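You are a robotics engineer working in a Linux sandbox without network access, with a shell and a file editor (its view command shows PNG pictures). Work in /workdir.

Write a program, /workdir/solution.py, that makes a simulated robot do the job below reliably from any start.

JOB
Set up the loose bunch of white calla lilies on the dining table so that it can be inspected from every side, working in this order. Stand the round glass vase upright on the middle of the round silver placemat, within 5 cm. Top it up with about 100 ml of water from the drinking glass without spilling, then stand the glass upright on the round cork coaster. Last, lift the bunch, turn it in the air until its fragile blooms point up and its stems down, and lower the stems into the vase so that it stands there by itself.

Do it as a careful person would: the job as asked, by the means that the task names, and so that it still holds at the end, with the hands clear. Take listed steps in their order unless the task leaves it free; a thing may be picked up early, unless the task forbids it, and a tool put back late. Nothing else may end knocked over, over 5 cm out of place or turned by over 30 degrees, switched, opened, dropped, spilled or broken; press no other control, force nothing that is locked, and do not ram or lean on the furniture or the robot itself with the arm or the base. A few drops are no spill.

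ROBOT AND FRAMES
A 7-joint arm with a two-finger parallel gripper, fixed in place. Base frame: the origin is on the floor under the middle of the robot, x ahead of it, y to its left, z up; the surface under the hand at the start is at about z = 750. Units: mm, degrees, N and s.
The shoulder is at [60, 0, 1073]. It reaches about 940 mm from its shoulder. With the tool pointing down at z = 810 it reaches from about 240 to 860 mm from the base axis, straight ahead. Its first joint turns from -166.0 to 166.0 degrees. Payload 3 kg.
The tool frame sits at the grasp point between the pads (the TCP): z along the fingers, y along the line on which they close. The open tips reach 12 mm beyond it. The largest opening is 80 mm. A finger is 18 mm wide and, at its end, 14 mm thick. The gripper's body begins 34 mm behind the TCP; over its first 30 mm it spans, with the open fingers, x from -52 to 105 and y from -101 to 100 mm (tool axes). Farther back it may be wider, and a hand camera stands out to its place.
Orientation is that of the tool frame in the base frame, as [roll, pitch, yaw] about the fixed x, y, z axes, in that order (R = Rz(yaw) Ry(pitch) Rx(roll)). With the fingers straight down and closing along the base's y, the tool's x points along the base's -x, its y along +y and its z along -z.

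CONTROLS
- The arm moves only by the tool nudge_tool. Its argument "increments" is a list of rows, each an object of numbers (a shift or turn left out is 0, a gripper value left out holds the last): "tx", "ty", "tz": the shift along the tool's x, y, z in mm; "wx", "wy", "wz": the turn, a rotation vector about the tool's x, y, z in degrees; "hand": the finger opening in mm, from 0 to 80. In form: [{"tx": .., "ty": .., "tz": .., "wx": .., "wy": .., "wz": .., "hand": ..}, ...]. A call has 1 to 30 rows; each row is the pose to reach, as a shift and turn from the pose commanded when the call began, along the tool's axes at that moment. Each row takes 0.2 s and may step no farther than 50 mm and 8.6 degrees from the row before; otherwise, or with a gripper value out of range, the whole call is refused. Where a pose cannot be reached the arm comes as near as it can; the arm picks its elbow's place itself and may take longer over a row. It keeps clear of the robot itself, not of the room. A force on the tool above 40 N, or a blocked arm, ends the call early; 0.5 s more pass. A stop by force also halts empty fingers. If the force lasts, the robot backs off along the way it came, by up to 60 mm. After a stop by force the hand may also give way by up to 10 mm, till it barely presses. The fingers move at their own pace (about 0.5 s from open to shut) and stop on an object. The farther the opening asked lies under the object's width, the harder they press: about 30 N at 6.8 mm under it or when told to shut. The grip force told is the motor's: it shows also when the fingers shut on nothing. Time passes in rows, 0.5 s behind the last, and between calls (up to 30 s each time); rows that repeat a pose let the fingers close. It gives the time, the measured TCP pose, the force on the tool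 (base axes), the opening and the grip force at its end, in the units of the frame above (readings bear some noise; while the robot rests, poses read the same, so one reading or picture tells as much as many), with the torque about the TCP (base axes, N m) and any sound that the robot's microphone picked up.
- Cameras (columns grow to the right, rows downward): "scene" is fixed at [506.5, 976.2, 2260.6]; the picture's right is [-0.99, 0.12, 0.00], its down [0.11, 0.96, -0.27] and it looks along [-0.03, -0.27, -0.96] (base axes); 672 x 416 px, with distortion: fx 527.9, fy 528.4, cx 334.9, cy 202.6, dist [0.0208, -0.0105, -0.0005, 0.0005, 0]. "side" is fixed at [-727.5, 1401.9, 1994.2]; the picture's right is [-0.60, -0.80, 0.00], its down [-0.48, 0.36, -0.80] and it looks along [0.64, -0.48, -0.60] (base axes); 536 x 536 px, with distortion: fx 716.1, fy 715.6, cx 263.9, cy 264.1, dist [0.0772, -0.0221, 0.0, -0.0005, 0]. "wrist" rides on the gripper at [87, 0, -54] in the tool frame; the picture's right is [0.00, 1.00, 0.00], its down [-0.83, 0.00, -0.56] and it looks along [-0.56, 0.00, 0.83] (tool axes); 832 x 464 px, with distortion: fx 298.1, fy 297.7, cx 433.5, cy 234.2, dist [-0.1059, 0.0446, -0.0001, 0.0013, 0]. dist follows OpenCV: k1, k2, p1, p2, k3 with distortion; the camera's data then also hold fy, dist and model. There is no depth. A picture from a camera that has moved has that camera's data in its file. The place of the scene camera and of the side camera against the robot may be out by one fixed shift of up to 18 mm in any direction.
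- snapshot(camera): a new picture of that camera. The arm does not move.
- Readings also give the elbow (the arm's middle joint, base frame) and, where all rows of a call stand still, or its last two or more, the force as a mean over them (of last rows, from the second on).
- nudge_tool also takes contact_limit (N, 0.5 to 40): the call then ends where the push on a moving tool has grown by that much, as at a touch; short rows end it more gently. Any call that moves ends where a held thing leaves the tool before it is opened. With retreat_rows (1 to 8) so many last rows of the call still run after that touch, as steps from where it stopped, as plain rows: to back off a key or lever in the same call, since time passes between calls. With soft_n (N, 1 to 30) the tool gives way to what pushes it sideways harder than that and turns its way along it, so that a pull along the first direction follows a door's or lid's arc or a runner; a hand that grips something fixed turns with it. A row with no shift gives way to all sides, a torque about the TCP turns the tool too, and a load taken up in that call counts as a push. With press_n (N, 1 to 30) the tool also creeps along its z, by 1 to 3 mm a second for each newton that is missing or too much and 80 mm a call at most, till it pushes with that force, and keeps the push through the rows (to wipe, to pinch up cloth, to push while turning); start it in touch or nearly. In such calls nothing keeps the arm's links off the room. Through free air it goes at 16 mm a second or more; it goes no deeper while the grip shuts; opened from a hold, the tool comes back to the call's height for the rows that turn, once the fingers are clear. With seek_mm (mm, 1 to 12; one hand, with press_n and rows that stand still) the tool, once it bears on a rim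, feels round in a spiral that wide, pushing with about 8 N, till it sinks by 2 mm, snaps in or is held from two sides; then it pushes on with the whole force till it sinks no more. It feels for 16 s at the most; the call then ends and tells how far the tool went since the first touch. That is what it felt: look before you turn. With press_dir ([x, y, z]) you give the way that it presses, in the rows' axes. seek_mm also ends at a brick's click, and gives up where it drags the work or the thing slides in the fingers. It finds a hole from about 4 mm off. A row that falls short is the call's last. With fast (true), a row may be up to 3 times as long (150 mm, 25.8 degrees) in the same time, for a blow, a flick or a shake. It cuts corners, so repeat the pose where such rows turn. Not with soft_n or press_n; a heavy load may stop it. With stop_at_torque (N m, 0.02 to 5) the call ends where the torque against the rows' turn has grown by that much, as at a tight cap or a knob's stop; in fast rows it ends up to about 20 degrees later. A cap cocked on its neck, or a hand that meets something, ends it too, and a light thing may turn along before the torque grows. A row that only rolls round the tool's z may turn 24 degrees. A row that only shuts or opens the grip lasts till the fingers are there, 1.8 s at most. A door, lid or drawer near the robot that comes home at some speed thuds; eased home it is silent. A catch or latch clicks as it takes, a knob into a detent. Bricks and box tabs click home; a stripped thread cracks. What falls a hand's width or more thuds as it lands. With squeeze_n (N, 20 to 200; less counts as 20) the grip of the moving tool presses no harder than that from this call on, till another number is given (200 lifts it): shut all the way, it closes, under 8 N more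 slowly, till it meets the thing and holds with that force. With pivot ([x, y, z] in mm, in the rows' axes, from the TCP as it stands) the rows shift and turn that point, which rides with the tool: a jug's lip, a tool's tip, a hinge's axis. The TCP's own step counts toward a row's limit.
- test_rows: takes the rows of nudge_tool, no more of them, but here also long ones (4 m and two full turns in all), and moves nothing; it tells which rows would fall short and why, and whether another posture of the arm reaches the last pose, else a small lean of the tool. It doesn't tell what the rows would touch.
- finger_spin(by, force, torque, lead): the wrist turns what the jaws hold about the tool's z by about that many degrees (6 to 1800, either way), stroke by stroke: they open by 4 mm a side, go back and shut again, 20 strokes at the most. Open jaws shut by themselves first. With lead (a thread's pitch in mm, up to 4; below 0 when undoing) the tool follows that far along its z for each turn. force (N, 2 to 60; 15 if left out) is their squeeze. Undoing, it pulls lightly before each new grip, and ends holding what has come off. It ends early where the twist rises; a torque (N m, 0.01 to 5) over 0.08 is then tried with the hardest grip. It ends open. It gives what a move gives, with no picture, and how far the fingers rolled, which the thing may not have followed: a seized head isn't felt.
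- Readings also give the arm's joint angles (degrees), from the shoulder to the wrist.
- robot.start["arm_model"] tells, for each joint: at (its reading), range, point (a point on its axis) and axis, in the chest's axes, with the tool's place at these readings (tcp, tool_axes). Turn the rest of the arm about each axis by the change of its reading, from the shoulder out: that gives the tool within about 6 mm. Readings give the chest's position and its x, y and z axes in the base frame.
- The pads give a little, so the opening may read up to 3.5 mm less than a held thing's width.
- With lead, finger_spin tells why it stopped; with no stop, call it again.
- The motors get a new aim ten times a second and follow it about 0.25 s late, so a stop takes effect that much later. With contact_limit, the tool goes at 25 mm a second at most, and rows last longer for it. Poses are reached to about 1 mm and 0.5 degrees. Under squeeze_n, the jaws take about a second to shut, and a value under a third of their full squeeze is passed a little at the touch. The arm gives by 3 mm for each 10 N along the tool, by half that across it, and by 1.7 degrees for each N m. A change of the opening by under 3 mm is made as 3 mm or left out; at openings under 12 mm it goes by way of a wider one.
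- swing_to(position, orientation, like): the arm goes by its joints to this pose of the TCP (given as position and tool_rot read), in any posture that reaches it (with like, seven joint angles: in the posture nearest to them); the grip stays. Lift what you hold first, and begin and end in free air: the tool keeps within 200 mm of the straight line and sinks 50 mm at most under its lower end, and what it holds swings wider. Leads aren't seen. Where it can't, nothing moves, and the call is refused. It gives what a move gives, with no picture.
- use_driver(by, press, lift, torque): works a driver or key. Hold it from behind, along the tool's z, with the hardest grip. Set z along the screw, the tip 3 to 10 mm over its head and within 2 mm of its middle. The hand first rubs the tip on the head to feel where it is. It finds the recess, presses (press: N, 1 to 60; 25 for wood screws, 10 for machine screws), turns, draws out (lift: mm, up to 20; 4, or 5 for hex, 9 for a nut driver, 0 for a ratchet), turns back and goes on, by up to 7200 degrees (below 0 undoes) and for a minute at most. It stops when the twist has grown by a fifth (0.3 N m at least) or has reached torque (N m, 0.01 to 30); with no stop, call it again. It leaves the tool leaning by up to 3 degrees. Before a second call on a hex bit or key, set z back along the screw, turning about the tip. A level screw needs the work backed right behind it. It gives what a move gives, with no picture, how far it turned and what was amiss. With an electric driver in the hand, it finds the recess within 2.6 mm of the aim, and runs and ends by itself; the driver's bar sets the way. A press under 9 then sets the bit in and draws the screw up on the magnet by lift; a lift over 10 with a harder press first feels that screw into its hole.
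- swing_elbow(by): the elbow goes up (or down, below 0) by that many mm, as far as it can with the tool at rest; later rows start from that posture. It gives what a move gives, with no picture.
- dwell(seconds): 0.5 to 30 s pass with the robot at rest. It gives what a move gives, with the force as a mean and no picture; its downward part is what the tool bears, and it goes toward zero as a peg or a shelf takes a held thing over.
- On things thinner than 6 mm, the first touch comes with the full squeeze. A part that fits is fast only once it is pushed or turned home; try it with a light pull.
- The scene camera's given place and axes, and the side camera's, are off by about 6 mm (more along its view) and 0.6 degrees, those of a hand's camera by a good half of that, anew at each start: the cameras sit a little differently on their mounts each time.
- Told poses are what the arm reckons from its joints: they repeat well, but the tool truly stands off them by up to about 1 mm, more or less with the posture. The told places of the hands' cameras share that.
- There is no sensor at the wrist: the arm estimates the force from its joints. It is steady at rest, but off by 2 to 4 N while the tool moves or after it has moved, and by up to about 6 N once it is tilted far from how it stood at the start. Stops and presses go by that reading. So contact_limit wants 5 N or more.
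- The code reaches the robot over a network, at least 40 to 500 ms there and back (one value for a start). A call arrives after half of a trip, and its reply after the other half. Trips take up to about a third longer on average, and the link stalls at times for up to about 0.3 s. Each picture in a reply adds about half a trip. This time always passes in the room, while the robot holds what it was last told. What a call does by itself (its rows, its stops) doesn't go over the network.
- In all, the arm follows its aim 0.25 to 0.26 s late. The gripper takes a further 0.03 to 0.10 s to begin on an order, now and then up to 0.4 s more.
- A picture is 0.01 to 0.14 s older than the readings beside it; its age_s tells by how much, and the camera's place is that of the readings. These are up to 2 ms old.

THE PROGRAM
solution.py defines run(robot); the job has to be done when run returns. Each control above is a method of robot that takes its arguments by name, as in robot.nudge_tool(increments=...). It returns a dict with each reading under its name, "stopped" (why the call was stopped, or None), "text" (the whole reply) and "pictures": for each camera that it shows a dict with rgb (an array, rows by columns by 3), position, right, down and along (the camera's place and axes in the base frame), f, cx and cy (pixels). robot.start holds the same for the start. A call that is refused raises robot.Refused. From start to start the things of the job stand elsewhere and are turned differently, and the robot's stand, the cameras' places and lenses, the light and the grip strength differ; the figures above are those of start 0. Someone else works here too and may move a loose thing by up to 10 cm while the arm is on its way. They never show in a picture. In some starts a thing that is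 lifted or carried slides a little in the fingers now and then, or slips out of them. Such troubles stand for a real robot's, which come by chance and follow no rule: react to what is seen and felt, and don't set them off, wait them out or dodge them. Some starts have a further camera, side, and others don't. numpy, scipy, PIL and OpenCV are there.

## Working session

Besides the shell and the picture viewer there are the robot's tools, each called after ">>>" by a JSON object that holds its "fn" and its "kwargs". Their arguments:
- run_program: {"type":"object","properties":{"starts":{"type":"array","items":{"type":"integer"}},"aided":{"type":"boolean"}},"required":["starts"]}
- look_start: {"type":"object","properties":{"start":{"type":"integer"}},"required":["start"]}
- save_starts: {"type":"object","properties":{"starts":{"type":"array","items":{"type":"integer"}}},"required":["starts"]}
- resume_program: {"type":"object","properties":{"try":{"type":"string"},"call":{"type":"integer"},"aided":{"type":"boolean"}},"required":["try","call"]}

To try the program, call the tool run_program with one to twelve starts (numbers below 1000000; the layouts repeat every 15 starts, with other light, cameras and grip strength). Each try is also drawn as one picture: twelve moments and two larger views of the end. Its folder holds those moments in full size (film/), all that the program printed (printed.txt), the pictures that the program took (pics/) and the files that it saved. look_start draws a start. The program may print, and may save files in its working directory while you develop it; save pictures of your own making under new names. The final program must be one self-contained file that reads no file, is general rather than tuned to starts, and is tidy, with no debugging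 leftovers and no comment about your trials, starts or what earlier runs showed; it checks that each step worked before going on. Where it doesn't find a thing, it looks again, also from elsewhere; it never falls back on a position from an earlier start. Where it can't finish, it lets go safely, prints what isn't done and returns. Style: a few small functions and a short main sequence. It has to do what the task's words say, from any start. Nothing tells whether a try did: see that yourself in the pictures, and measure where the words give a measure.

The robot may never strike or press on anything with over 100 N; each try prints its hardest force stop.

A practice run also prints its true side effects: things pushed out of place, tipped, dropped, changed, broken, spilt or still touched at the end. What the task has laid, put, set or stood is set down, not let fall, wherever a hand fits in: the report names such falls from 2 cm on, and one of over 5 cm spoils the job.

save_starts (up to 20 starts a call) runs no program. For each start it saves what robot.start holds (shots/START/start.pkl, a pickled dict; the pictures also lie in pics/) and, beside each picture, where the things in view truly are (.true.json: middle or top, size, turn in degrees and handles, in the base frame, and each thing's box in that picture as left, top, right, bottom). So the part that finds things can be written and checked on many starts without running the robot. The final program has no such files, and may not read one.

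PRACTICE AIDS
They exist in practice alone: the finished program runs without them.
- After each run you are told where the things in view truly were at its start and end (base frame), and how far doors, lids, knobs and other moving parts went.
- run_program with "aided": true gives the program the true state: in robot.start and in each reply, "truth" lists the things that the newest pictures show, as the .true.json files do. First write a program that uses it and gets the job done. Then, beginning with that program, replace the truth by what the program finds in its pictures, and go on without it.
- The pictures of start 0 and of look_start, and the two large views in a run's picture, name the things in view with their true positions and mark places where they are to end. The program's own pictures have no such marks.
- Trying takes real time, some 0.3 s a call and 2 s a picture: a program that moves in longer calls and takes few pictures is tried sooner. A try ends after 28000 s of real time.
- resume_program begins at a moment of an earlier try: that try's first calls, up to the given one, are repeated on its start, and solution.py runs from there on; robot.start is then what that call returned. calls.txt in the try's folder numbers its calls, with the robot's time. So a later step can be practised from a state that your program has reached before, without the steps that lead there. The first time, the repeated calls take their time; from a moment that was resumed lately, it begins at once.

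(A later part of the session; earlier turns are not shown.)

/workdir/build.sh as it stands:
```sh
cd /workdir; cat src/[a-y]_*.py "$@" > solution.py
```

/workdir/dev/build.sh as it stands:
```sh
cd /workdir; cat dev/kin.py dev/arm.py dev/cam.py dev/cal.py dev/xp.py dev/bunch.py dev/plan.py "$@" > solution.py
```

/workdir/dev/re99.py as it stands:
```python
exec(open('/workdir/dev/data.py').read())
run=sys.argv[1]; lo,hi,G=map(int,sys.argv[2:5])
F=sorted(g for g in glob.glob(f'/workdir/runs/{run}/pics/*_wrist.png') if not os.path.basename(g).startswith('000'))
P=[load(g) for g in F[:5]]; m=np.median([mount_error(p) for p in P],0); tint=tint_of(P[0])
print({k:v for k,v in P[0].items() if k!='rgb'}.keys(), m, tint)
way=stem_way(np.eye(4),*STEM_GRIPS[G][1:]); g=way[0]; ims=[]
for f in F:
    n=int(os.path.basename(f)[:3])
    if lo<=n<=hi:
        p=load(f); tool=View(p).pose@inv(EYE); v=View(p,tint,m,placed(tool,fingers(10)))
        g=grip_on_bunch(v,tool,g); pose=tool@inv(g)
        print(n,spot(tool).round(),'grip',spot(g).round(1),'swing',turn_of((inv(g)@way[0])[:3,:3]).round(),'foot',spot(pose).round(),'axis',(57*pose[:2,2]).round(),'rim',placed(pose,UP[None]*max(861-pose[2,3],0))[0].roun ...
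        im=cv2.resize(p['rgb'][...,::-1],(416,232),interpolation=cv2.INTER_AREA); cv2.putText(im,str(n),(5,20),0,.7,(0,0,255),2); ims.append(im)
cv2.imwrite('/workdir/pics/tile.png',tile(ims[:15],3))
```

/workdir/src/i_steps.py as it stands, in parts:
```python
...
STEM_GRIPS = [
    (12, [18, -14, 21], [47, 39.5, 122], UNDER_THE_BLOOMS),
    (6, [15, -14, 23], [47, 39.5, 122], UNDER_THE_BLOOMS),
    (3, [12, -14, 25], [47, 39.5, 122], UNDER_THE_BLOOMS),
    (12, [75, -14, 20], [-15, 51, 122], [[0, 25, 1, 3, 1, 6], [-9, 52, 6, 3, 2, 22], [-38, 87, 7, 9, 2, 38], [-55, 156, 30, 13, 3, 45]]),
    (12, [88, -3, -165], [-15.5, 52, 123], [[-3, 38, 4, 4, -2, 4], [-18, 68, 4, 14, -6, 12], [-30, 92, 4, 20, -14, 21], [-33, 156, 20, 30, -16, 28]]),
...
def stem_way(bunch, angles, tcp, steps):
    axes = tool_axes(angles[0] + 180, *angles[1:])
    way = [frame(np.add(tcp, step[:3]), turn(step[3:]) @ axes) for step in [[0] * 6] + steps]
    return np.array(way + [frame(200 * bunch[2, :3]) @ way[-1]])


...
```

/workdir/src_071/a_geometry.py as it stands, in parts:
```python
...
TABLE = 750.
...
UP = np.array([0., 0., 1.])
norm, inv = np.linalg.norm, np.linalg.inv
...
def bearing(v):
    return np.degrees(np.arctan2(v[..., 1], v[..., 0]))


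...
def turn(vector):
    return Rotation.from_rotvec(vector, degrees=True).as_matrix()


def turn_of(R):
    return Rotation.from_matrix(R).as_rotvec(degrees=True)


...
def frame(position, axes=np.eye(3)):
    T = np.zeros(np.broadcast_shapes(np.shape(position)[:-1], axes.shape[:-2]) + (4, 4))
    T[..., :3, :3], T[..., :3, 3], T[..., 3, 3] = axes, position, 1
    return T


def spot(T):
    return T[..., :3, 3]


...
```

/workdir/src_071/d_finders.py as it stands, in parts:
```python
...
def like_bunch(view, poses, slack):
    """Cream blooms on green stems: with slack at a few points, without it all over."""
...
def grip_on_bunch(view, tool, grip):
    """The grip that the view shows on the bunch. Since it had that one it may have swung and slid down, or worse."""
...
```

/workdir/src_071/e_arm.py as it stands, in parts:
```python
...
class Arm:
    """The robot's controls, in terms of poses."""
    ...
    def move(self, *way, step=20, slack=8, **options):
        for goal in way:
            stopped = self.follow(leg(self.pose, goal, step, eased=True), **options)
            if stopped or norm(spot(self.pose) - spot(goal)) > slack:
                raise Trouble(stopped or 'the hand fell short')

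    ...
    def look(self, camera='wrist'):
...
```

>>> {"fn": "run_program", "kwargs": {"starts": [777012,177,192,207,113,114,115,116,118,119,120,124]}}

```text
start 777012: the program ran to its end; ended at 450 s after 232 calls; force stops 0; side effects: none; picture: runs/071_start777012/film.png
truly, at the start (base frame, mm): glass vase middle [750.0, 160.0, 805.0], turned 0.0 degrees; round placemat middle [766.0, 466.0, 751.0], turned 0.0 degrees; drinking glass middle [944.0, -27.0, 805.0], turned 171.0 degrees; cork coaster middle [828.0, -59.0, 753.0], turned -165.0 degrees; calla lily bunch middle [408.0, 249.0, 903.0], turned 0.0 degrees; glass vase top [750.0, 160.0, 757.0], turned 0.0 degrees; laptop lid middle [495.0, 671.0, 872.0], turned to 101.5 degrees (shut 0.0, open 105.0)
truly, at the end (base frame, mm): glass vase middle [752.0, 437.0, 806.0], turned 22.0 degrees; round placemat middle [766.0, 466.0, 751.0], turned 0.0 degrees; drinking glass middle [828.0, -56.0, 811.0], turned -147.0 degrees; cork coaster middle [828.0, -59.0, 753.0], turned -165.0 degrees; calla lily bunch middle [748.0, 424.0, 911.0], turned 88.0 degrees; glass vase top [752.0, 437.0, 759.0], turned 22.0 degrees; pen middle [715.0, -170.0, 755.0], turned 102.0 degrees; notebook middle [570.0, -190.0, 756.0], turned -80.0 degrees; mobile phone middle [825.0, -200.0, 754.0], turned -69.0 degrees; dial middle [940.0, -190.0, 798.0], turned to 0.0 degrees (shut 0.0, open 355.0); kitchen timer middle [940.0, -190.0, 767.0], turned -90.0 degrees
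truly, parts that move: laptop lid turns from 0 (shut) to 105 (open) degrees: 101.5 at the start, 101.5 to 101.5 on the way, 101.5 at the end; dial turns from 0 (shut) to 355 (open) degrees: 0 at the start, 0 to 0 on the way, 0 at the end; grave key slides from 0 (shut) to 2 (open) mm: -0 at the start, -0 to -0 on the way, -0 at the end; 1 key slides from 0 (shut) to 2 (open) mm: -0 at the start, -0 to -0 on the way, -0 at the end; tab key slides from 0 (shut) to 2 (open) mm: -0 at the start, -0 to -0 on the way, -0 at the end; 2 key slides from 0 (shut) to 2 (open) mm: -0 at the start, -0 to -0 on the way, -0 at the end; caps lock key slides from 0 (shut) to 2 (open) mm: -0 at the start, -0 to -0 on the way, -0 at the end; Q key slides from 0 (shut) to 2 (open) mm: -0 at the start, -0 to -0 on the way, -0 at the end
Done; 100 ml went into the vase.

start 177: the program ran to its end; ended at 362 s after 230 calls; force stops 0; side effects: none; picture: runs/071_start177/film.png
truly, at the start (base frame, mm): glass vase middle [750.0, 160.0, 805.0], turned 0.0 degrees; round placemat middle [766.0, 466.0, 751.0], turned 0.0 degrees; drinking glass middle [944.0, -27.0, 805.0], turned 171.0 degrees; cork coaster middle [828.0, -59.0, 753.0], turned -165.0 degrees; calla lily bunch middle [408.0, 249.0, 903.0], turned 0.0 degrees
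truly, at the end (base frame, mm): glass vase middle [755.0, 438.0, 806.0], turned 23.0 degrees; round placemat middle [766.0, 466.0, 751.0], turned 0.0 degrees; drinking glass middle [821.0, -58.0, 811.0], turned 171.0 degrees; cork coaster middle [828.0, -59.0, 753.0], turned -165.0 degrees; calla lily bunch middle [753.0, 425.0, 911.0], turned 88.0 degrees; glass vase top [755.0, 438.0, 759.0], turned 23.0 degrees; dial middle [940.0, -190.0, 798.0], turned to 0.0 degrees (shut 0.0, open 355.0); mobile phone middle [825.0, -200.0, 754.0], turned -69.0 degrees; pen middle [715.0, -170.0, 755.0], turned 102.0 degrees; kitchen timer middle [940.0, -190.0, 767.0], turned -90.0 degrees; notebook middle [570.0, -190.0, 756.0], turned -80.0 degrees
truly, parts that move: dial turns from 0 (shut) to 355 (open) degrees: 0 at the start, 0 to 0 on the way, 0 at the end; escape key slides from 0 (shut) to 2 (open) mm: -0 at the start, -0 to -0 on the way, -0 at the end; grave key slides from 0 (shut) to 2 (open) mm: -0 at the start, -0 to -0 on the way, -0 at the end; dim key slides from 0 (shut) to 2 (open) mm: -0 at the start, -0 to -0 on the way, -0 at the end; 1 key slides from 0 (shut) to 2 (open) mm: -0 at the start, -0 to -0 on the way, -0 at the end; tab key slides from 0 (shut) to 2 (open) mm: -0 at the start, -0 to -0 on the way, -0 at the end; bright key slides from 0 (shut) to 2 (open) mm: -0 at the start, -0 to -0 on the way, -0 at the end; 2 key slides from 0 (shut) to 2 (open) mm: -0 at the start, -0 to -0 on the way, -0 at the end
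Done; 99 ml went into the vase.

start 192: the program ran to its end; ended at 1368 s after 582 calls; force stops 0; side effects: none; picture: runs/071_start192/film.png
truly, at the start (base frame, mm): glass vase middle [750.0, 160.0, 805.0], turned 0.0 degrees; round placemat middle [766.0, 466.0, 751.0], turned 0.0 degrees; drinking glass middle [944.0, -27.0, 805.0], turned 171.0 degrees; cork coaster middle [828.0, -59.0, 753.0], turned -165.0 degrees; calla lily bunch middle [408.0, 249.0, 903.0], turned 0.0 degrees; microphone head middle [320.0, -350.0, 892.0], turned to 0.0 degrees (shut 0.0, open 60.0); clicker next button middle [330.0, -200.0, 768.0], slid to -0.0 (shut 0.0, open 2.0); clicker back button middle [306.0, -200.0, 768.0], slid to -0.0 (shut 0.0, open 2.0); USB stick middle [400.0, -200.0, 754.0], turned 0.0 degrees; slide clicker middle [300.0, -200.0, 759.0], turned 0.0 degrees; notebook middle [570.0, -190.0, 756.0], turned -80.0 degrees
truly, at the end (base frame, mm): glass vase middle [756.0, 434.0, 806.0], turned 20.0 degrees; round placemat middle [766.0, 466.0, 751.0], turned 0.0 degrees; drinking glass middle [830.0, -61.0, 811.0], turned -155.0 degrees; cork coaster middle [828.0, -59.0, 753.0], turned -165.0 degrees; calla lily bunch middle [585.0, -124.0, 872.0], turned 41.0 degrees; glass vase top [756.0, 434.0, 759.0], turned 20.0 degrees; notebook middle [570.0, -190.0, 756.0], turned -80.0 degrees; microphone head middle [320.0, -350.0, 892.0], turned to 0.0 degrees (shut 0.0, open 60.0); USB stick middle [400.0, -200.0, 754.0], turned 0.0 degrees; clicker next button middle [330.0, -200.0, 768.0], slid to -0.0 (shut 0.0, open 2.0); pen middle [719.0, -169.0, 754.0], turned 102.0 degrees; clicker back button middle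 [306.0, -200.0, 768.0], slid to -0.0 (shut 0.0, open 2.0); slide clicker middle [300.0, -200.0, 759.0], turned 0.0 degrees; desk microphone middle [320.0, -350.0, 813.0], turned 0.0 degrees
truly, parts that move: microphone head turns from 0 (shut) to 60 (open) degrees: 0 at the start, 0 to 0 on the way, 0 at the end; clicker next button slides from 0 (shut) to 2 (open) mm: -0 at the start, -0 to -0 on the way, -0 at the end; clicker back button slides from 0 (shut) to 2 (open) mm: -0 at the start, -0 to -0 on the way, -0 at the end; dial turns from 0 (shut) to 355 (open) degrees: 0 at the start, 0 to 0 on the way, 0 at the end; escape key slides from 0 (shut) to 2 (open) mm: -0 at the start, -0 to -0 on the way, -0 at the end; grave key slides from 0 (shut) to 2 (open) mm: -0 at the start, -0 to -0 on the way, -0 at the end; dim key slides from 0 (shut) to 2 (open) mm: -0 at the start, -0 to -0 on the way, -0 at the end; 1 key slides from 0 (shut) to 2 (open) mm: -0 at the start, -0 to -0 on the way, -0 at the end
Trying again: the glass has slipped in the fingers.
Trying again: the bunch has slipped in the fingers.
Trying again: the bunch is not to be seen anywhere.
Trying again: swing_to was refused: it found no way there; nothing moved.
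Trying again: the bunch is not to be seen anywhere.
Trying again: the bunch is not to be seen anywhere.
Trying again: swing_to was refused: it found no way there; nothing moved.
Trying again: swing_to was refused: it found no way there; nothing moved.
Trying again: the bunch is not to be seen anywhere.
Trying again: the bunch is not to be seen anywhere.
Not done: stand the bunch in the vase

start 207: the program ran to its end; ended at 419 s after 227 calls; force stops 0; side effects: none; picture: runs/071_start207/film.png
truly, at the start (base frame, mm): glass vase middle [750.0, 160.0, 805.0], turned 0.0 degrees; round placemat middle [766.0, 466.0, 751.0], turned 0.0 degrees; drinking glass middle [944.0, -27.0, 805.0], turned 171.0 degrees; cork coaster middle [828.0, -59.0, 753.0], turned -165.0 degrees; calla lily bunch middle [408.0, 249.0, 903.0], turned 0.0 degrees; glass vase top [750.0, 160.0, 757.0], turned 0.0 degrees; clicker next button middle [330.0, -200.0, 768.0], slid to -0.0 (shut 0.0, open 2.0); USB stick middle [400.0, -200.0, 754.0], turned 0.0 degrees; clicker back button middle [306.0, -200.0, 768.0], slid to -0.0 (shut 0.0, open 2.0); slide clicker middle [300.0, -200.0, 759.0], turned 0.0 degrees; notebook middle [570.0, -190.0, 756.0], turned -80.0 degrees; microphone head middle [320.0, -350.0, 892.0], turned to 0.0 degrees (shut 0.0, open 60.0)
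truly, at the end (base frame, mm): glass vase middle [749.0, 438.0, 806.0], turned 19.0 degrees; round placemat middle [766.0, 466.0, 751.0], turned 0.0 degrees; drinking glass middle [828.0, -58.0, 811.0], turned 171.0 degrees; cork coaster middle [828.0, -59.0, 753.0], turned -165.0 degrees; calla lily bunch middle [745.0, 423.0, 911.0], turned 90.0 degrees; glass vase top [749.0, 438.0, 759.0], turned 19.0 degrees; pen middle [715.0, -170.0, 755.0], turned 102.0 degrees; dial middle [940.0, -190.0, 798.0], turned to 0.0 degrees (shut 0.0, open 355.0)
truly, parts that move: clicker next button slides from 0 (shut) to 2 (open) mm: -0 at the start, -0 to -0 on the way, -0 at the end; clicker back button slides from 0 (shut) to 2 (open) mm: -0 at the start, -0 to -0 on the way, -0 at the end; microphone head turns from 0 (shut) to 60 (open) degrees: 0 at the start, 0 to 0 on the way, 0 at the end; laptop lid turns from 0 (shut) to 105 (open) degrees: 101.5 at the start, 101.5 to 101.5 on the way, 101.5 at the end; dial turns from 0 (shut) to 355 (open) degrees: 0 at the start, 0 to 0 on the way, 0 at the end; escape key slides from 0 (shut) to 2 (open) mm: -0 at the start, -0 to -0 on the way, -0 at the end; grave key slides from 0 (shut) to 2 (open) mm: -0 at the start, -0 to -0 on the way, -0 at the end; dim key slides from 0 (shut) to 2 (open) mm: -0 at the start, -0 to -0 on the way, -0 at the end
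Done; 96 ml went into the vase.

start 113: the program ran to its end; ended at 340 s after 232 calls; force stops 0; side effects: none; picture: runs/071_start113/film.png
truly, at the start (base frame, mm): glass vase middle [260.0, 500.0, 805.0], turned -90.0 degrees; round placemat middle [566.0, 484.0, 751.0], turned -90.0 degrees; drinking glass middle [254.0, 293.0, 805.0], turned -105.0 degrees; cork coaster middle [79.0, 346.0, 753.0], turned 18.0 degrees; calla lily bunch middle [349.0, 842.0, 903.0], turned -90.0 degrees; glass vase top [260.0, 500.0, 757.0], turned -90.0 degrees
truly, at the end (base frame, mm): glass vase middle [563.0, 454.0, 806.0], turned -116.0 degrees; round placemat middle [566.0, 484.0, 751.0], turned -90.0 degrees; drinking glass middle [80.0, 348.0, 811.0], turned -104.0 degrees; cork coaster middle [79.0, 346.0, 753.0], turned 18.0 degrees; calla lily bunch middle [561.0, 466.0, 911.0], turned -71.0 degrees; glass vase top [563.0, 454.0, 759.0], turned -116.0 degrees; pen middle [-70.0, 535.0, 755.0], turned 12.0 degrees; mobile phone middle [-100.0, 425.0, 754.0], turned -159.0 degrees; dial middle [-90.0, 310.0, 798.0], turned to 0.0 degrees (shut 0.0, open 355.0); notebook middle [-90.0, 680.0, 756.0], turned -170.0 degrees; kitchen timer middle [-90.0, 310.0, 767.0], turned 180.0 degrees
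truly, parts that move: laptop lid turns from 0 (shut) to 105 (open) degrees: 101.5 at the start, 101.5 to 101.5 on the way, 101.5 at the end; dial turns from 0 (shut) to 355 (open) degrees: 0 at the start, 0 to 0 on the way, 0 at the end; escape key slides from 0 (shut) to 2 (open) mm: -0 at the start, -0 to -0 on the way, -0 at the end; grave key slides from 0 (shut) to 2 (open) mm: -0 at the start, -0 to -0 on the way, -0 at the end; dim key slides from 0 (shut) to 2 (open) mm: -0 at the start, -0 to -0 on the way, -0 at the end; 1 key slides from 0 (shut) to 2 (open) mm: -0 at the start, -0 to -0 on the way, -0 at the end; tab key slides from 0 (shut) to 2 (open) mm: -0 at the start, -0 to -0 on the way, -0 at the end; bright key slides from 0 (shut) to 2 (open) mm: -0 at the start, -0 to -0 on the way, -0 at the end
Done; 102 ml went into the vase.

start 114: the program ran to its end; ended at 337 s after 230 calls; force stops 0; side effects: none; picture: runs/071_start114/film.png
truly, at the start (base frame, mm): glass vase middle [260.0, 500.0, 805.0], turned -90.0 degrees; round placemat middle [566.0, 484.0, 751.0], turned -90.0 degrees; drinking glass middle [259.0, 362.0, 805.0], turned -43.0 degrees; cork coaster middle [84.0, 404.0, 753.0], turned -136.0 degrees; calla lily bunch middle [349.0, 842.0, 903.0], turned -90.0 degrees; glass vase top [260.0, 500.0, 757.0], turned -90.0 degrees
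truly, at the end (base frame, mm): glass vase middle [564.0, 451.0, 806.0], turned -116.0 degrees; round placemat middle [566.0, 484.0, 751.0], turned -90.0 degrees; drinking glass middle [87.0, 405.0, 811.0], turned -47.0 degrees; cork coaster middle [84.0, 404.0, 753.0], turned -136.0 degrees; calla lily bunch middle [564.0, 463.0, 911.0], turned -68.0 degrees; glass vase top [564.0, 451.0, 759.0], turned -116.0 degrees; dial middle [-90.0, 310.0, 798.0], turned to 0.0 degrees (shut 0.0, open 355.0); mobile phone middle [-100.0, 425.0, 754.0], turned -159.0 degrees; pen middle [-70.0, 535.0, 755.0], turned 12.0 degrees; kitchen timer middle [-90.0, 310.0, 767.0], turned 180.0 degrees; notebook middle [-90.0, 680.0, 756.0], turned -170.0 degrees; water jug middle [-320.0, 370.0, 855.0], turned 110.0 degrees
truly, parts that move: dial turns from 0 (shut) to 355 (open) degrees: 0 at the start, 0 to 0 on the way, 0 at the end; escape key slides from 0 (shut) to 2 (open) mm: -0 at the start, -0 to -0 on the way, -0 at the end; grave key slides from 0 (shut) to 2 (open) mm: -0 at the start, -0 to -0 on the way, -0 at the end; dim key slides from 0 (shut) to 2 (open) mm: -0 at the start, -0 to -0 on the way, -0 at the end; 1 key slides from 0 (shut) to 2 (open) mm: -0 at the start, -0 to -0 on the way, -0 at the end; tab key slides from 0 (shut) to 2 (open) mm: -0 at the start, -0 to -0 on the way, -0 at the end; bright key slides from 0 (shut) to 2 (open) mm: -0 at the start, -0 to -0 on the way, -0 at the end; 2 key slides from 0 (shut) to 2 (open) mm: -0 at the start, -0 to -0 on the way, -0 at the end
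Done; 96 ml went into the vase.

start 115: the program ran to its end; ended at 441 s after 244 calls; force stops 0; side effects: none; picture: runs/071_start115/film.png
truly, at the start (base frame, mm): glass vase middle [500.0, -160.0, 805.0], turned 180.0 degrees; round placemat middle [484.0, -466.0, 751.0], turned 180.0 degrees; drinking glass middle [326.0, -155.0, 805.0], turned 18.0 degrees; cork coaster middle [388.0, 12.0, 753.0], turned -42.0 degrees; calla lily bunch middle [842.0, -249.0, 903.0], turned 180.0 degrees; glass vase top [500.0, -160.0, 757.0], turned 180.0 degrees; dial middle [310.0, 190.0, 798.0], turned to 0.0 degrees (shut 0.0, open 355.0); kitchen timer middle [310.0, 190.0, 767.0], turned 90.0 degrees; mobile phone middle [425.0, 200.0, 754.0], turned 111.0 degrees; pen middle [535.0, 170.0, 755.0], turned -78.0 degrees
truly, at the end (base frame, mm): glass vase middle [453.0, -472.0, 806.0], turned 149.0 degrees; round placemat middle [484.0, -466.0, 751.0], turned 180.0 degrees; drinking glass middle [390.0, 10.0, 811.0], turned 18.0 degrees; cork coaster middle [388.0, 12.0, 753.0], turned -42.0 degrees; calla lily bunch middle [466.0, -469.0, 911.0], turned -156.0 degrees; glass vase top [453.0, -472.0, 759.0], turned 149.0 degrees; pen middle [535.0, 170.0, 755.0], turned -78.0 degrees; notebook middle [680.0, 190.0, 756.0], turned 100.0 degrees; mobile phone middle [425.0, 200.0, 754.0], turned 111.0 degrees; dial middle [310.0, 190.0, 798.0], turned to 0.0 degrees (shut 0.0, open 355.0); kitchen timer middle [310.0, 190.0, 767.0], turned 90.0 degrees; USB stick middle [850.0, 200.0, 754.0], turned 180.0 degrees; water jug middle [370.0, 420.0, 855.0], turned 20.0 degrees
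truly, parts that move: dial turns from 0 (shut) to 355 (open) degrees: 0 at the start, 0 to 0 on the way, 0 at the end; laptop lid turns from 0 (shut) to 105 (open) degrees: 101.5 at the start, 101.5 to 101.5 on the way, 101.5 at the end; escape key slides from 0 (shut) to 2 (open) mm: -0 at the start, -0 to -0 on the way, -0 at the end; grave key slides from 0 (shut) to 2 (open) mm: -0 at the start, -0 to -0 on the way, -0 at the end; dim key slides from 0 (shut) to 2 (open) mm: -0 at the start, -0 to -0 on the way, -0 at the end; 1 key slides from 0 (shut) to 2 (open) mm: -0 at the start, -0 to -0 on the way, -0 at the end; tab key slides from 0 (shut) to 2 (open) mm: -0 at the start, -0 to -0 on the way, -0 at the end; bright key slides from 0 (shut) to 2 (open) mm: -0 at the start, -0 to -0 on the way, -0 at the end
Done; 102 ml went into the vase.

start 116: the program ran to its end; ended at 317 s after 214 calls; force stops 0; side effects: none; picture: runs/071_start116/film.png
truly, at the start (base frame, mm): glass vase middle [310.0, 500.0, 805.0], turned -90.0 degrees; round placemat middle [616.0, 484.0, 751.0], turned -90.0 degrees; drinking glass middle [356.0, 308.0, 805.0], turned 96.0 degrees; cork coaster middle [170.0, 303.0, 753.0], turned 86.0 degrees; calla lily bunch middle [399.0, 842.0, 903.0], turned -90.0 degrees; glass vase top [310.0, 500.0, 757.0], turned -90.0 degrees
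truly, at the end (base frame, mm): glass vase middle [616.0, 453.0, 806.0], turned -114.0 degrees; round placemat middle [616.0, 484.0, 751.0], turned -90.0 degrees; drinking glass middle [172.0, 305.0, 811.0], turned 126.0 degrees; cork coaster middle [170.0, 303.0, 753.0], turned 86.0 degrees; calla lily bunch middle [616.0, 465.0, 911.0], turned -76.0 degrees; glass vase top [616.0, 453.0, 759.0], turned -114.0 degrees; dial middle [-40.0, 310.0, 798.0], turned to 0.0 degrees (shut 0.0, open 355.0); pen middle [-20.0, 535.0, 755.0], turned 12.0 degrees; mobile phone middle [-50.0, 425.0, 754.0], turned -159.0 degrees; kitchen timer middle [-40.0, 310.0, 767.0], turned 180.0 degrees; notebook middle [-40.0, 680.0, 756.0], turned -170.0 degrees
truly, parts that move: dial turns from 0 (shut) to 355 (open) degrees: 0 at the start, 0 to 0 on the way, 0 at the end; escape key slides from 0 (shut) to 2 (open) mm: -0 at the start, -0 to -0 on the way, -0 at the end; grave key slides from 0 (shut) to 2 (open) mm: -0 at the start, -0 to -0 on the way, -0 at the end; dim key slides from 0 (shut) to 2 (open) mm: -0 at the start, -0 to -0 on the way, -0 at the end; 1 key slides from 0 (shut) to 2 (open) mm: -0 at the start, -0 to -0 on the way, -0 at the end; tab key slides from 0 (shut) to 2 (open) mm: -0 at the start, -0 to -0 on the way, -0 at the end; bright key slides from 0 (shut) to 2 (open) mm: -0 at the start, -0 to -0 on the way, -0 at the end; 2 key slides from 0 (shut) to 2 (open) mm: -0 at the start, -0 to -0 on the way, -0 at the end
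Done; 101 ml went into the vase.

start 118: the program ran to its end; ended at 389 s after 258 calls; force stops 0; side effects: none; picture: runs/071_start118/film.png
truly, at the start (base frame, mm): glass vase middle [260.0, 500.0, 805.0], turned -90.0 degrees; round placemat middle [566.0, 484.0, 751.0], turned -90.0 degrees; drinking glass middle [114.0, 465.0, 805.0], turned 114.0 degrees; cork coaster middle [148.0, 284.0, 753.0], turned -136.0 degrees; calla lily bunch middle [349.0, 842.0, 903.0], turned -90.0 degrees; glass vase top [260.0, 500.0, 757.0], turned -90.0 degrees; water jug middle [-320.0, 370.0, 855.0], turned 110.0 degrees; dial middle [-90.0, 310.0, 798.0], turned to 0.0 degrees (shut 0.0, open 355.0); mobile phone middle [-100.0, 425.0, 754.0], turned -159.0 degrees; pen middle [-70.0, 535.0, 755.0], turned 12.0 degrees; kitchen timer middle [-90.0, 310.0, 767.0], turned 180.0 degrees
truly, at the end (base frame, mm): glass vase middle [563.0, 451.0, 806.0], turned -116.0 degrees; round placemat middle [566.0, 484.0, 751.0], turned -90.0 degrees; drinking glass middle [149.0, 282.0, 811.0], turned 114.0 degrees; cork coaster middle [148.0, 284.0, 753.0], turned -136.0 degrees; calla lily bunch middle [562.0, 467.0, 911.0], turned -87.0 degrees; glass vase top [563.0, 451.0, 759.0], turned -116.0 degrees; dial middle [-90.0, 310.0, 798.0], turned to 0.0 degrees (shut 0.0, open 355.0); kitchen timer middle [-90.0, 310.0, 767.0], turned 180.0 degrees; mobile phone middle [-100.0, 425.0, 754.0], turned -159.0 degrees
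truly, parts that move: dial turns from 0 (shut) to 355 (open) degrees: 0 at the start, 0 to 0 on the way, 0 at the end; escape key slides from 0 (shut) to 2 (open) mm: -0 at the start, -0 to -0 on the way, -0 at the end; grave key slides from 0 (shut) to 2 (open) mm: -0 at the start, -0 to -0 on the way, -0 at the end; dim key slides from 0 (shut) to 2 (open) mm: -0 at the start, -0 to -0 on the way, -0 at the end; 1 key slides from 0 (shut) to 2 (open) mm: -0 at the start, -0 to -0 on the way, -0 at the end; tab key slides from 0 (shut) to 2 (open) mm: -0 at the start, -0 to -0 on the way, -0 at the end; bright key slides from 0 (shut) to 2 (open) mm: -0 at the start, -0 to -0 on the way, -0 at the end; 2 key slides from 0 (shut) to 2 (open) mm: -0 at the start, -0 to -0 on the way, -0 at the end
Done; 95 ml went into the vase.

start 119: the program ran to its end; ended at 334 s after 239 calls; force stops 0; side effects: none; picture: runs/071_start119/film.png
truly, at the start (base frame, mm): glass vase middle [160.0, 500.0, 805.0], turned -90.0 degrees; round placemat middle [466.0, 484.0, 751.0], turned -90.0 degrees; drinking glass middle [151.0, 372.0, 805.0], turned -176.0 degrees; cork coaster middle [29.0, 334.0, 753.0], turned 156.0 degrees; calla lily bunch middle [249.0, 842.0, 903.0], turned -90.0 degrees; glass vase top [160.0, 500.0, 757.0], turned -90.0 degrees
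truly, at the end (base frame, mm): glass vase middle [466.0, 455.0, 806.0], turned -121.0 degrees; round placemat middle [466.0, 484.0, 751.0], turned -90.0 degrees; drinking glass middle [30.0, 333.0, 811.0], turned -176.0 degrees; cork coaster middle [29.0, 334.0, 753.0], turned 155.0 degrees; calla lily bunch middle [463.0, 468.0, 911.0], turned -64.0 degrees; glass vase top [466.0, 455.0, 759.0], turned -121.0 degrees; dial middle [-190.0, 310.0, 798.0], turned to 0.0 degrees (shut 0.0, open 355.0); kitchen timer middle [-190.0, 310.0, 767.0], turned 180.0 degrees; mobile phone middle [-200.0, 425.0, 754.0], turned -159.0 degrees
truly, parts that move: dial turns from 0 (shut) to 355 (open) degrees: 0 at the start, 0 to 0 on the way, 0 at the end; escape key slides from 0 (shut) to 2 (open) mm: -0 at the start, -0 to -0 on the way, -0 at the end; grave key slides from 0 (shut) to 2 (open) mm: -0 at the start, -0 to -0 on the way, -0 at the end; dim key slides from 0 (shut) to 2 (open) mm: -0 at the start, -0 to -0 on the way, -0 at the end; 1 key slides from 0 (shut) to 2 (open) mm: -0 at the start, -0 to -0 on the way, -0 at the end; tab key slides from 0 (shut) to 2 (open) mm: -0 at the start, -0 to -0 on the way, -0 at the end; bright key slides from 0 (shut) to 2 (open) mm: -0 at the start, -0 to -0 on the way, -0 at the end; 2 key slides from 0 (shut) to 2 (open) mm: -0 at the start, -0 to -0 on the way, -0 at the end
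Done; 100 ml went into the vase.

start 120: the program ran to its end; ended at 411 s after 266 calls; force stops 0; side effects: none; picture: runs/071_start120/film.png
truly, at the start (base frame, mm): glass vase middle [310.0, 500.0, 805.0], turned -90.0 degrees; round placemat middle [616.0, 484.0, 751.0], turned -90.0 degrees; drinking glass middle [178.0, 259.0, 805.0], turned -179.0 degrees; cork coaster middle [136.0, 401.0, 753.0], turned -156.0 degrees; calla lily bunch middle [399.0, 842.0, 903.0], turned -90.0 degrees; glass vase top [310.0, 500.0, 757.0], turned -90.0 degrees
truly, at the end (base frame, mm): glass vase middle [613.0, 452.0, 806.0], turned -115.0 degrees; round placemat middle [616.0, 484.0, 751.0], turned -90.0 degrees; drinking glass middle [134.0, 401.0, 811.0], turned -177.0 degrees; cork coaster middle [136.0, 401.0, 753.0], turned -156.0 degrees; calla lily bunch middle [610.0, 464.0, 911.0], turned -75.0 degrees
truly, parts that move: dial turns from 0 (shut) to 355 (open) degrees: 0 at the start, 0 to 0 on the way, 0 at the end; control key slides from 0 (shut) to 2 (open) mm: -0 at the start, -0 to -0 on the way, -0 at the end; laptop lid turns from 0 (shut) to 105 (open) degrees: 101.5 at the start, 101.5 to 101.5 on the way, 101.5 at the end; function key slides from 0 (shut) to 2 (open) mm: -0 at the start, -0 to -0 on the way, -0 at the end; alt key slides from 0 (shut) to 2 (open) mm: -0 at the start, -0 to -0 on the way, -0 at the end; space key slides from 0 (shut) to 2 (open) mm: -0 at the start, -0 to -0 on the way, -0 at the end; escape key slides from 0 (shut) to 2 (open) mm: -0 at the start, -0 to -0 on the way, -0 at the end; grave key slides from 0 (shut) to 2 (open) mm: -0 at the start, -0 to -0 on the way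, -0 at the end
Trying again: the glass has slipped in the fingers.
Done; 97 ml went into the vase.

start 124: the program ran to its end; ended at 363 s after 235 calls; force stops 0; side effects: none; picture: runs/071_start124/film.png
truly, at the start (base frame, mm): glass vase middle [210.0, 500.0, 805.0], turned -90.0 degrees; round placemat middle [516.0, 484.0, 751.0], turned -90.0 degrees; drinking glass middle [199.0, 349.0, 805.0], turned -82.0 degrees; cork coaster middle [33.0, 465.0, 753.0], turned -82.0 degrees; calla lily bunch middle [299.0, 842.0, 903.0], turned -90.0 degrees; glass vase top [210.0, 500.0, 757.0], turned -90.0 degrees
truly, at the end (base frame, mm): glass vase middle [507.0, 450.0, 806.0], turned -118.0 degrees; round placemat middle [516.0, 484.0, 751.0], turned -90.0 degrees; drinking glass middle [38.0, 464.0, 811.0], turned -81.0 degrees; cork coaster middle [33.0, 465.0, 753.0], turned -82.0 degrees; calla lily bunch middle [509.0, 461.0, 911.0], turned -72.0 degrees; glass vase top [507.0, 450.0, 759.0], turned -118.0 degrees
truly, parts that move: dial turns from 0 (shut) to 355 (open) degrees: 0 at the start, 0 to 0 on the way, 0 at the end; escape key slides from 0 (shut) to 2 (open) mm: -0 at the start, -0 to -0 on the way, -0 at the end; grave key slides from 0 (shut) to 2 (open) mm: -0 at the start, -0 to -0 on the way, -0 at the end; dim key slides from 0 (shut) to 2 (open) mm: -0 at the start, -0 to -0 on the way, -0 at the end; 1 key slides from 0 (shut) to 2 (open) mm: -0 at the start, -0 to -0 on the way, -0 at the end; tab key slides from 0 (shut) to 2 (open) mm: -0 at the start, -0 to -0 on the way, -0 at the end; bright key slides from 0 (shut) to 2 (open) mm: -0 at the start, -0 to -0 on the way, -0 at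 the end; 2 key slides from 0 (shut) to 2 (open) mm: -0 at the start, -0 to -0 on the way, -0 at the end
Done; 98 ml went into the vase.
```

View /workdir/runs/071_start192/film.png

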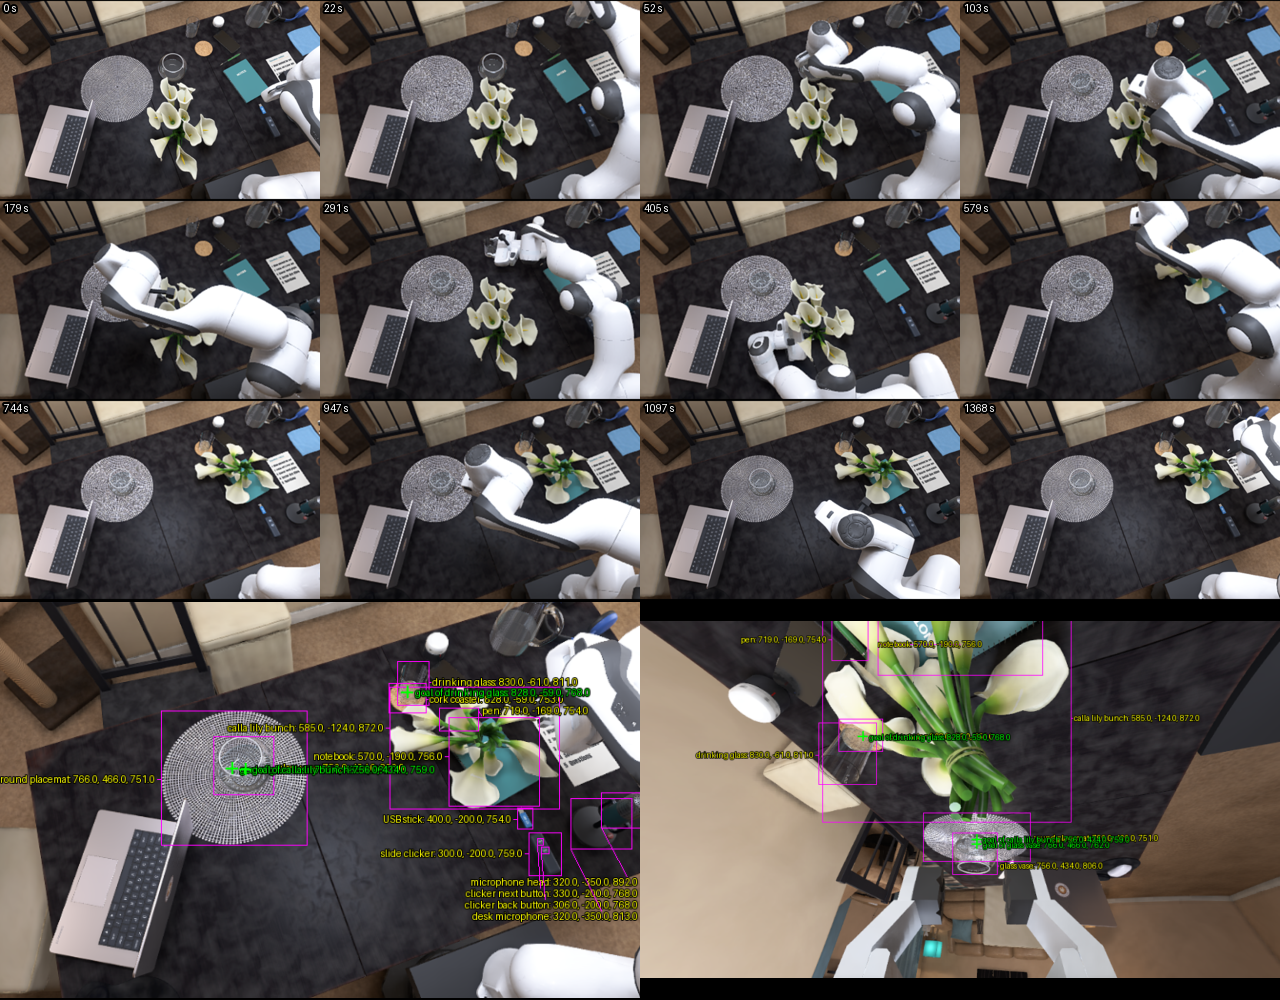

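```bash
cd /workdir; cp solution.py final_071.py; export OMP_NUM_THREADS=1 OPENBLAS_NUM_THREADS=1; python3 dev/griperr.py 071; sed -n 215,285p runs/071_start192/calls.txt | tr '\n' ';'; ls runs/071_start192/pics | grep png | sed -n 85,125p | tr '\n' ' '
```

```text
071_start113 layout 8 225_wrist.png grip 0 twist 0.3 err(tool xyz) [-0.5 -0.8  0.7]
071_start114 layout 9 226_wrist.png grip 0 twist 0.7 err(tool xyz) [0.2 0.  2.3]
071_start115 layout 10 238_wrist.png grip 0 twist 0.8 err(tool xyz) [-0.6 -1.  -1.3]
071_start116 layout 11 207_wrist.png grip 0 twist 0.6 err(tool xyz) [ 0.4  1.1 -1. ]
071_start118 layout 13 256_wrist.png grip 0 twist 0.8 err(tool xyz) [-1.3 -2.1 -2.6]
071_start119 layout 14 231_wrist.png grip 0 twist 0.8 err(tool xyz) [-0.7  0.7  0.2]
071_start120 layout 0 265_wrist.png grip 0 twist 0.5 err(tool xyz) [-0.8 -1.2  0.3]
071_start124 layout 4 231_wrist.png grip 1 twist 1.1 err(tool xyz) [-2.2 -2.6 -1. ]
071_start177 layout 12 218_wrist.png grip 3 twist 1.2 err(tool xyz) [-0.9  0.2  1.9]
071_start192 layout 12 278_wrist.png grip 3 twist 0.3 err(tool xyz) [ 0.6  0.8 -3.2]
071_start207 layout 12 222_wrist.png grip 3 twist 0.0 err(tool xyz) [ 1.1  2.6 -0.1]
071_start777012 layout 12 229_wrist.png grip 3 twist 0.9 err(tool xyz) [ 1.4  1.7 -3.3]
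215 336.6 s swing_to;216 336.8 s snapshot;217 338.6 s swing_to;218 338.7 s snapshot;219 341.4 s swing_to;220 341.6 s snapshot;221 343.4 s swing_to;222 344.9 s swing_to;223 345.0 s snapshot;224 350.2 s swing_to;225 351.7 s swing_to;226 353.8 s swing_to;227 355.3 s swing_to;228 356.9 s nudge_tool;229 357.8 s nudge_tool;230 357.9 s snapshot;231 361.0 s nudge_tool;232 361.1 s snapshot;233 363.1 s nudge_tool;234 363.3 s snapshot;235 366.3 s nudge_tool;236 366.5 s snapshot;237 369.4 s nudge_tool;238 369.6 s snapshot;239 370.9 s nudge_tool;240 373.0 s nudge_tool;241 374.4 s nudge_tool;242 374.6 s snapshot;243 379.2 s nudge_tool;244 379.3 s snapshot;245 382.6 s nudge_tool;246 382.7 s snapshot;247 386.3 s nudge_tool;248 386.4 s snapshot;249 390.2 s nudge_tool;250 390.3 s snapshot;251 395.9 s nudge_tool;252 396.1 s snapshot;253 397.7 s nudge_tool;254 399.1 s nudge_tool;255 401.1 s nudge_tool;256 405.2 s nudge_tool;257 405.3 s snapshot;258 409.0 s nudge_tool;259 410.0 s nudge_tool;260 412.5 s nudge_tool;261 414.3 s nudge_tool;262 414.5 s snapshot;263 420.1 s nudge_tool;264 421.3 s nudge_tool;265 423.4 s nudge_tool;266 425.4 s nudge_tool;267 427.6 s nudge_tool;268 432.3 s nudge_tool;269 434.2 s swing_to;270 435.7 s swing_to;271 437.2 s swing_to;272 438.6 s swing_to;273 438.8 s snapshot;274 440.9 s swing_to;275 441.0 s snapshot;276 443.4 s swing_to;277 443.6 s snapshot;278 445.5 s swing_to;279 447.2 s swing_to;280 447.4 s snapshot;281 464.9 s swing_to;282 466.4 s swing_to;283 466.5 s snapshot;284 492.5 s snapshot;285 495.2 s swing_to;239_wrist.png 241_wrist.png 250_wrist.png 252_wrist.png 255_wrist.png 258_wrist.png 265_wrist.png 268_wrist.png 270_wrist.png 272_wrist.png 274_wrist.png 278_wrist.png 280_wrist.png 283_wrist.png 285_wrist.png 287_wrist.png 289_wrist.png 295_wrist.png 300_wrist.png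 312_wrist.png 314_wrist.png 316_wrist.png 319_wrist.png 323_wrist.png 324_scene.png 327_wrist.png 329_wrist.png 331_wrist.png 333_wrist.png 336_wrist.png 340_wrist.png 343_wrist.png 346_wrist.png 348_wrist.png 351_wrist.png 353_wrist.png 356_wrist.png 360_wrist.png 362_wrist.png 365_wrist.png 368_wrist.png 
```

```bash
cd /workdir && export OMP_NUM_THREADS=1 OPENBLAS_NUM_THREADS=1; python3 dev/re99.py 071_start192 278 316 3
```

```text
dict_keys(['position', 'right', 'down', 'along', 'f', 'cx', 'cy', 'fy', 'dist', 'model', 'age_s']) [0.   2.75 3.75] [ 0.02952365 -0.06690487]
278 [406. 302. 872.] grip [-15.  51. 122.] swing [-1.  0.  0.] foot [421. 252. 749.] axis [-0. -0.] rim [420. 251. 861.] like 0.51
280 [407. 301. 892.] grip [-15.  51. 122.] swing [ 14. -21.   2.] foot [435. 294. 762.] axis [  2. -15.] rim [439. 267. 857.] like 0.63
283 [406. 302. 968.] grip [-15.  51. 122.] swing [ 14. -27.   2.] foot [434. 293. 838.] axis [  0. -16.] rim [434. 287. 860.] like 0.59
285 [406. 301. 952.] grip [-15.  51. 122.] swing [ 14. -27.   2.] foot [433. 292. 822.] axis [  1. -16.] rim [434. 281. 859.] like 0.59
287 [406. 301. 923.] grip [-15.  51. 122.] swing [ 14. -27.   2.] foot [433. 293. 792.] axis [  1. -16.] rim [434. 273. 858.] like 0.61
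289 [406. 302. 887.] grip [-15.  51. 122.] swing [ 14. -28.   2.] foot [432. 294. 757.] axis [  1. -16.] rim [434. 265. 857.] like 0.61
295 [406. 301. 874.] grip [-15.  51. 122.] swing [ 13. -12.   3.] foot [437. 269. 748.] axis [-1. -6.] rim [435. 258. 860.] like 0.59
300 [407. 302. 870.] grip [-13.   49.3 115.2] swing [12. -6.  0.] foot [427. 259. 753.] axis [ 2. -1.] rim [431. 257. 861.] like 0.72
312 [ 760.  162. 1089.] grip [-13.   49.3 115.2] swing [12. -6.  0.] foot [ 870.  218. 1068.] axis [-41. -38.] rim [ 870.  218. 1068.] like -0.94
314 [ 749.  337. 1079.] grip [-13.   49.3 115.2] swing [12. -6.  0.] foot [ 872.  365. 1072.] axis [-47. -29.] rim [ 872.  365. 1072.] like -0.86
316 [ 550.  309. 1094.] grip [-13.   49.3 115.2] swing [12. -6.  0.] foot [ 620.  358. 1002.] axis [-33. -39.] rim [ 620.  358. 1002.] like -0.95
```

View /workdir/pics/tile.png

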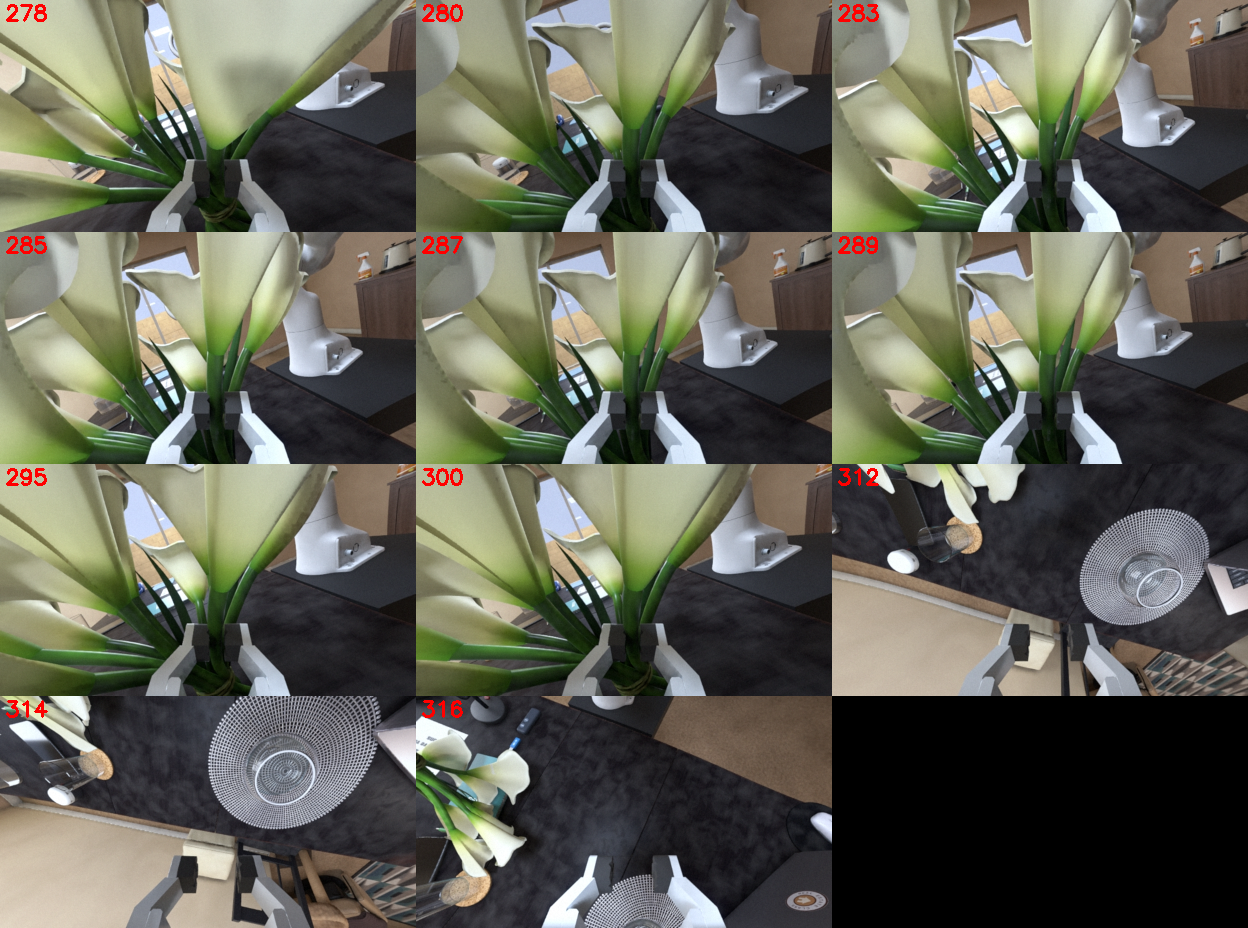

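```bash
cd /workdir && cat > /tmp/p192.py <<'E'


def run(robot):
    warnings.simplefilter('ignore')
    arm = Arm(robot)
    arm.tints['wrist'], arm.mount_errors = np.array([0.0295, -0.0669]), [np.array([0, 2.75, 3.75])] * 5
    goal = frame([421, 251, TABLE])
    way = stem_way(goal, *STEM_GRIPS[3][1:])
    grip = way[0] @ frame(0 * UP, turn([-13, 12, -3]))

    def show(tag, near=True):
        nonlocal grip
        view = arm.look()
        if near:
            grip = grip_on_bunch(view, arm.pose, grip)
        pose = arm.pose @ inv(grip)
        print(tag, 't', arm.state['time'], 'tcp', spot(arm.pose).round(1), 'turn', turn_of((inv(goal @ way[0]) @ arm.pose)[:3, :3]).round(1), 'F', arm.state['force'], 'gap', arm.gap,
              'foot', spot(pose).round(), 'lean', (57 * pose[:2, 2]).round(1), 'yaw %.0f' % bearing(pose[:3, 0]), 'like %.2f' % like_bunch(view, pose[None], 0)[0])
        arm.look('scene')

    show('held')
    arm.grip(26)
    show('open')
    for k, pose in enumerate(goal @ way[1:-1]):
        arm.move(pose, step=10, slack=60)
        show(f'out{k}', False)
E
sh build.sh /tmp/p192.py
```

```text
(no output)
```

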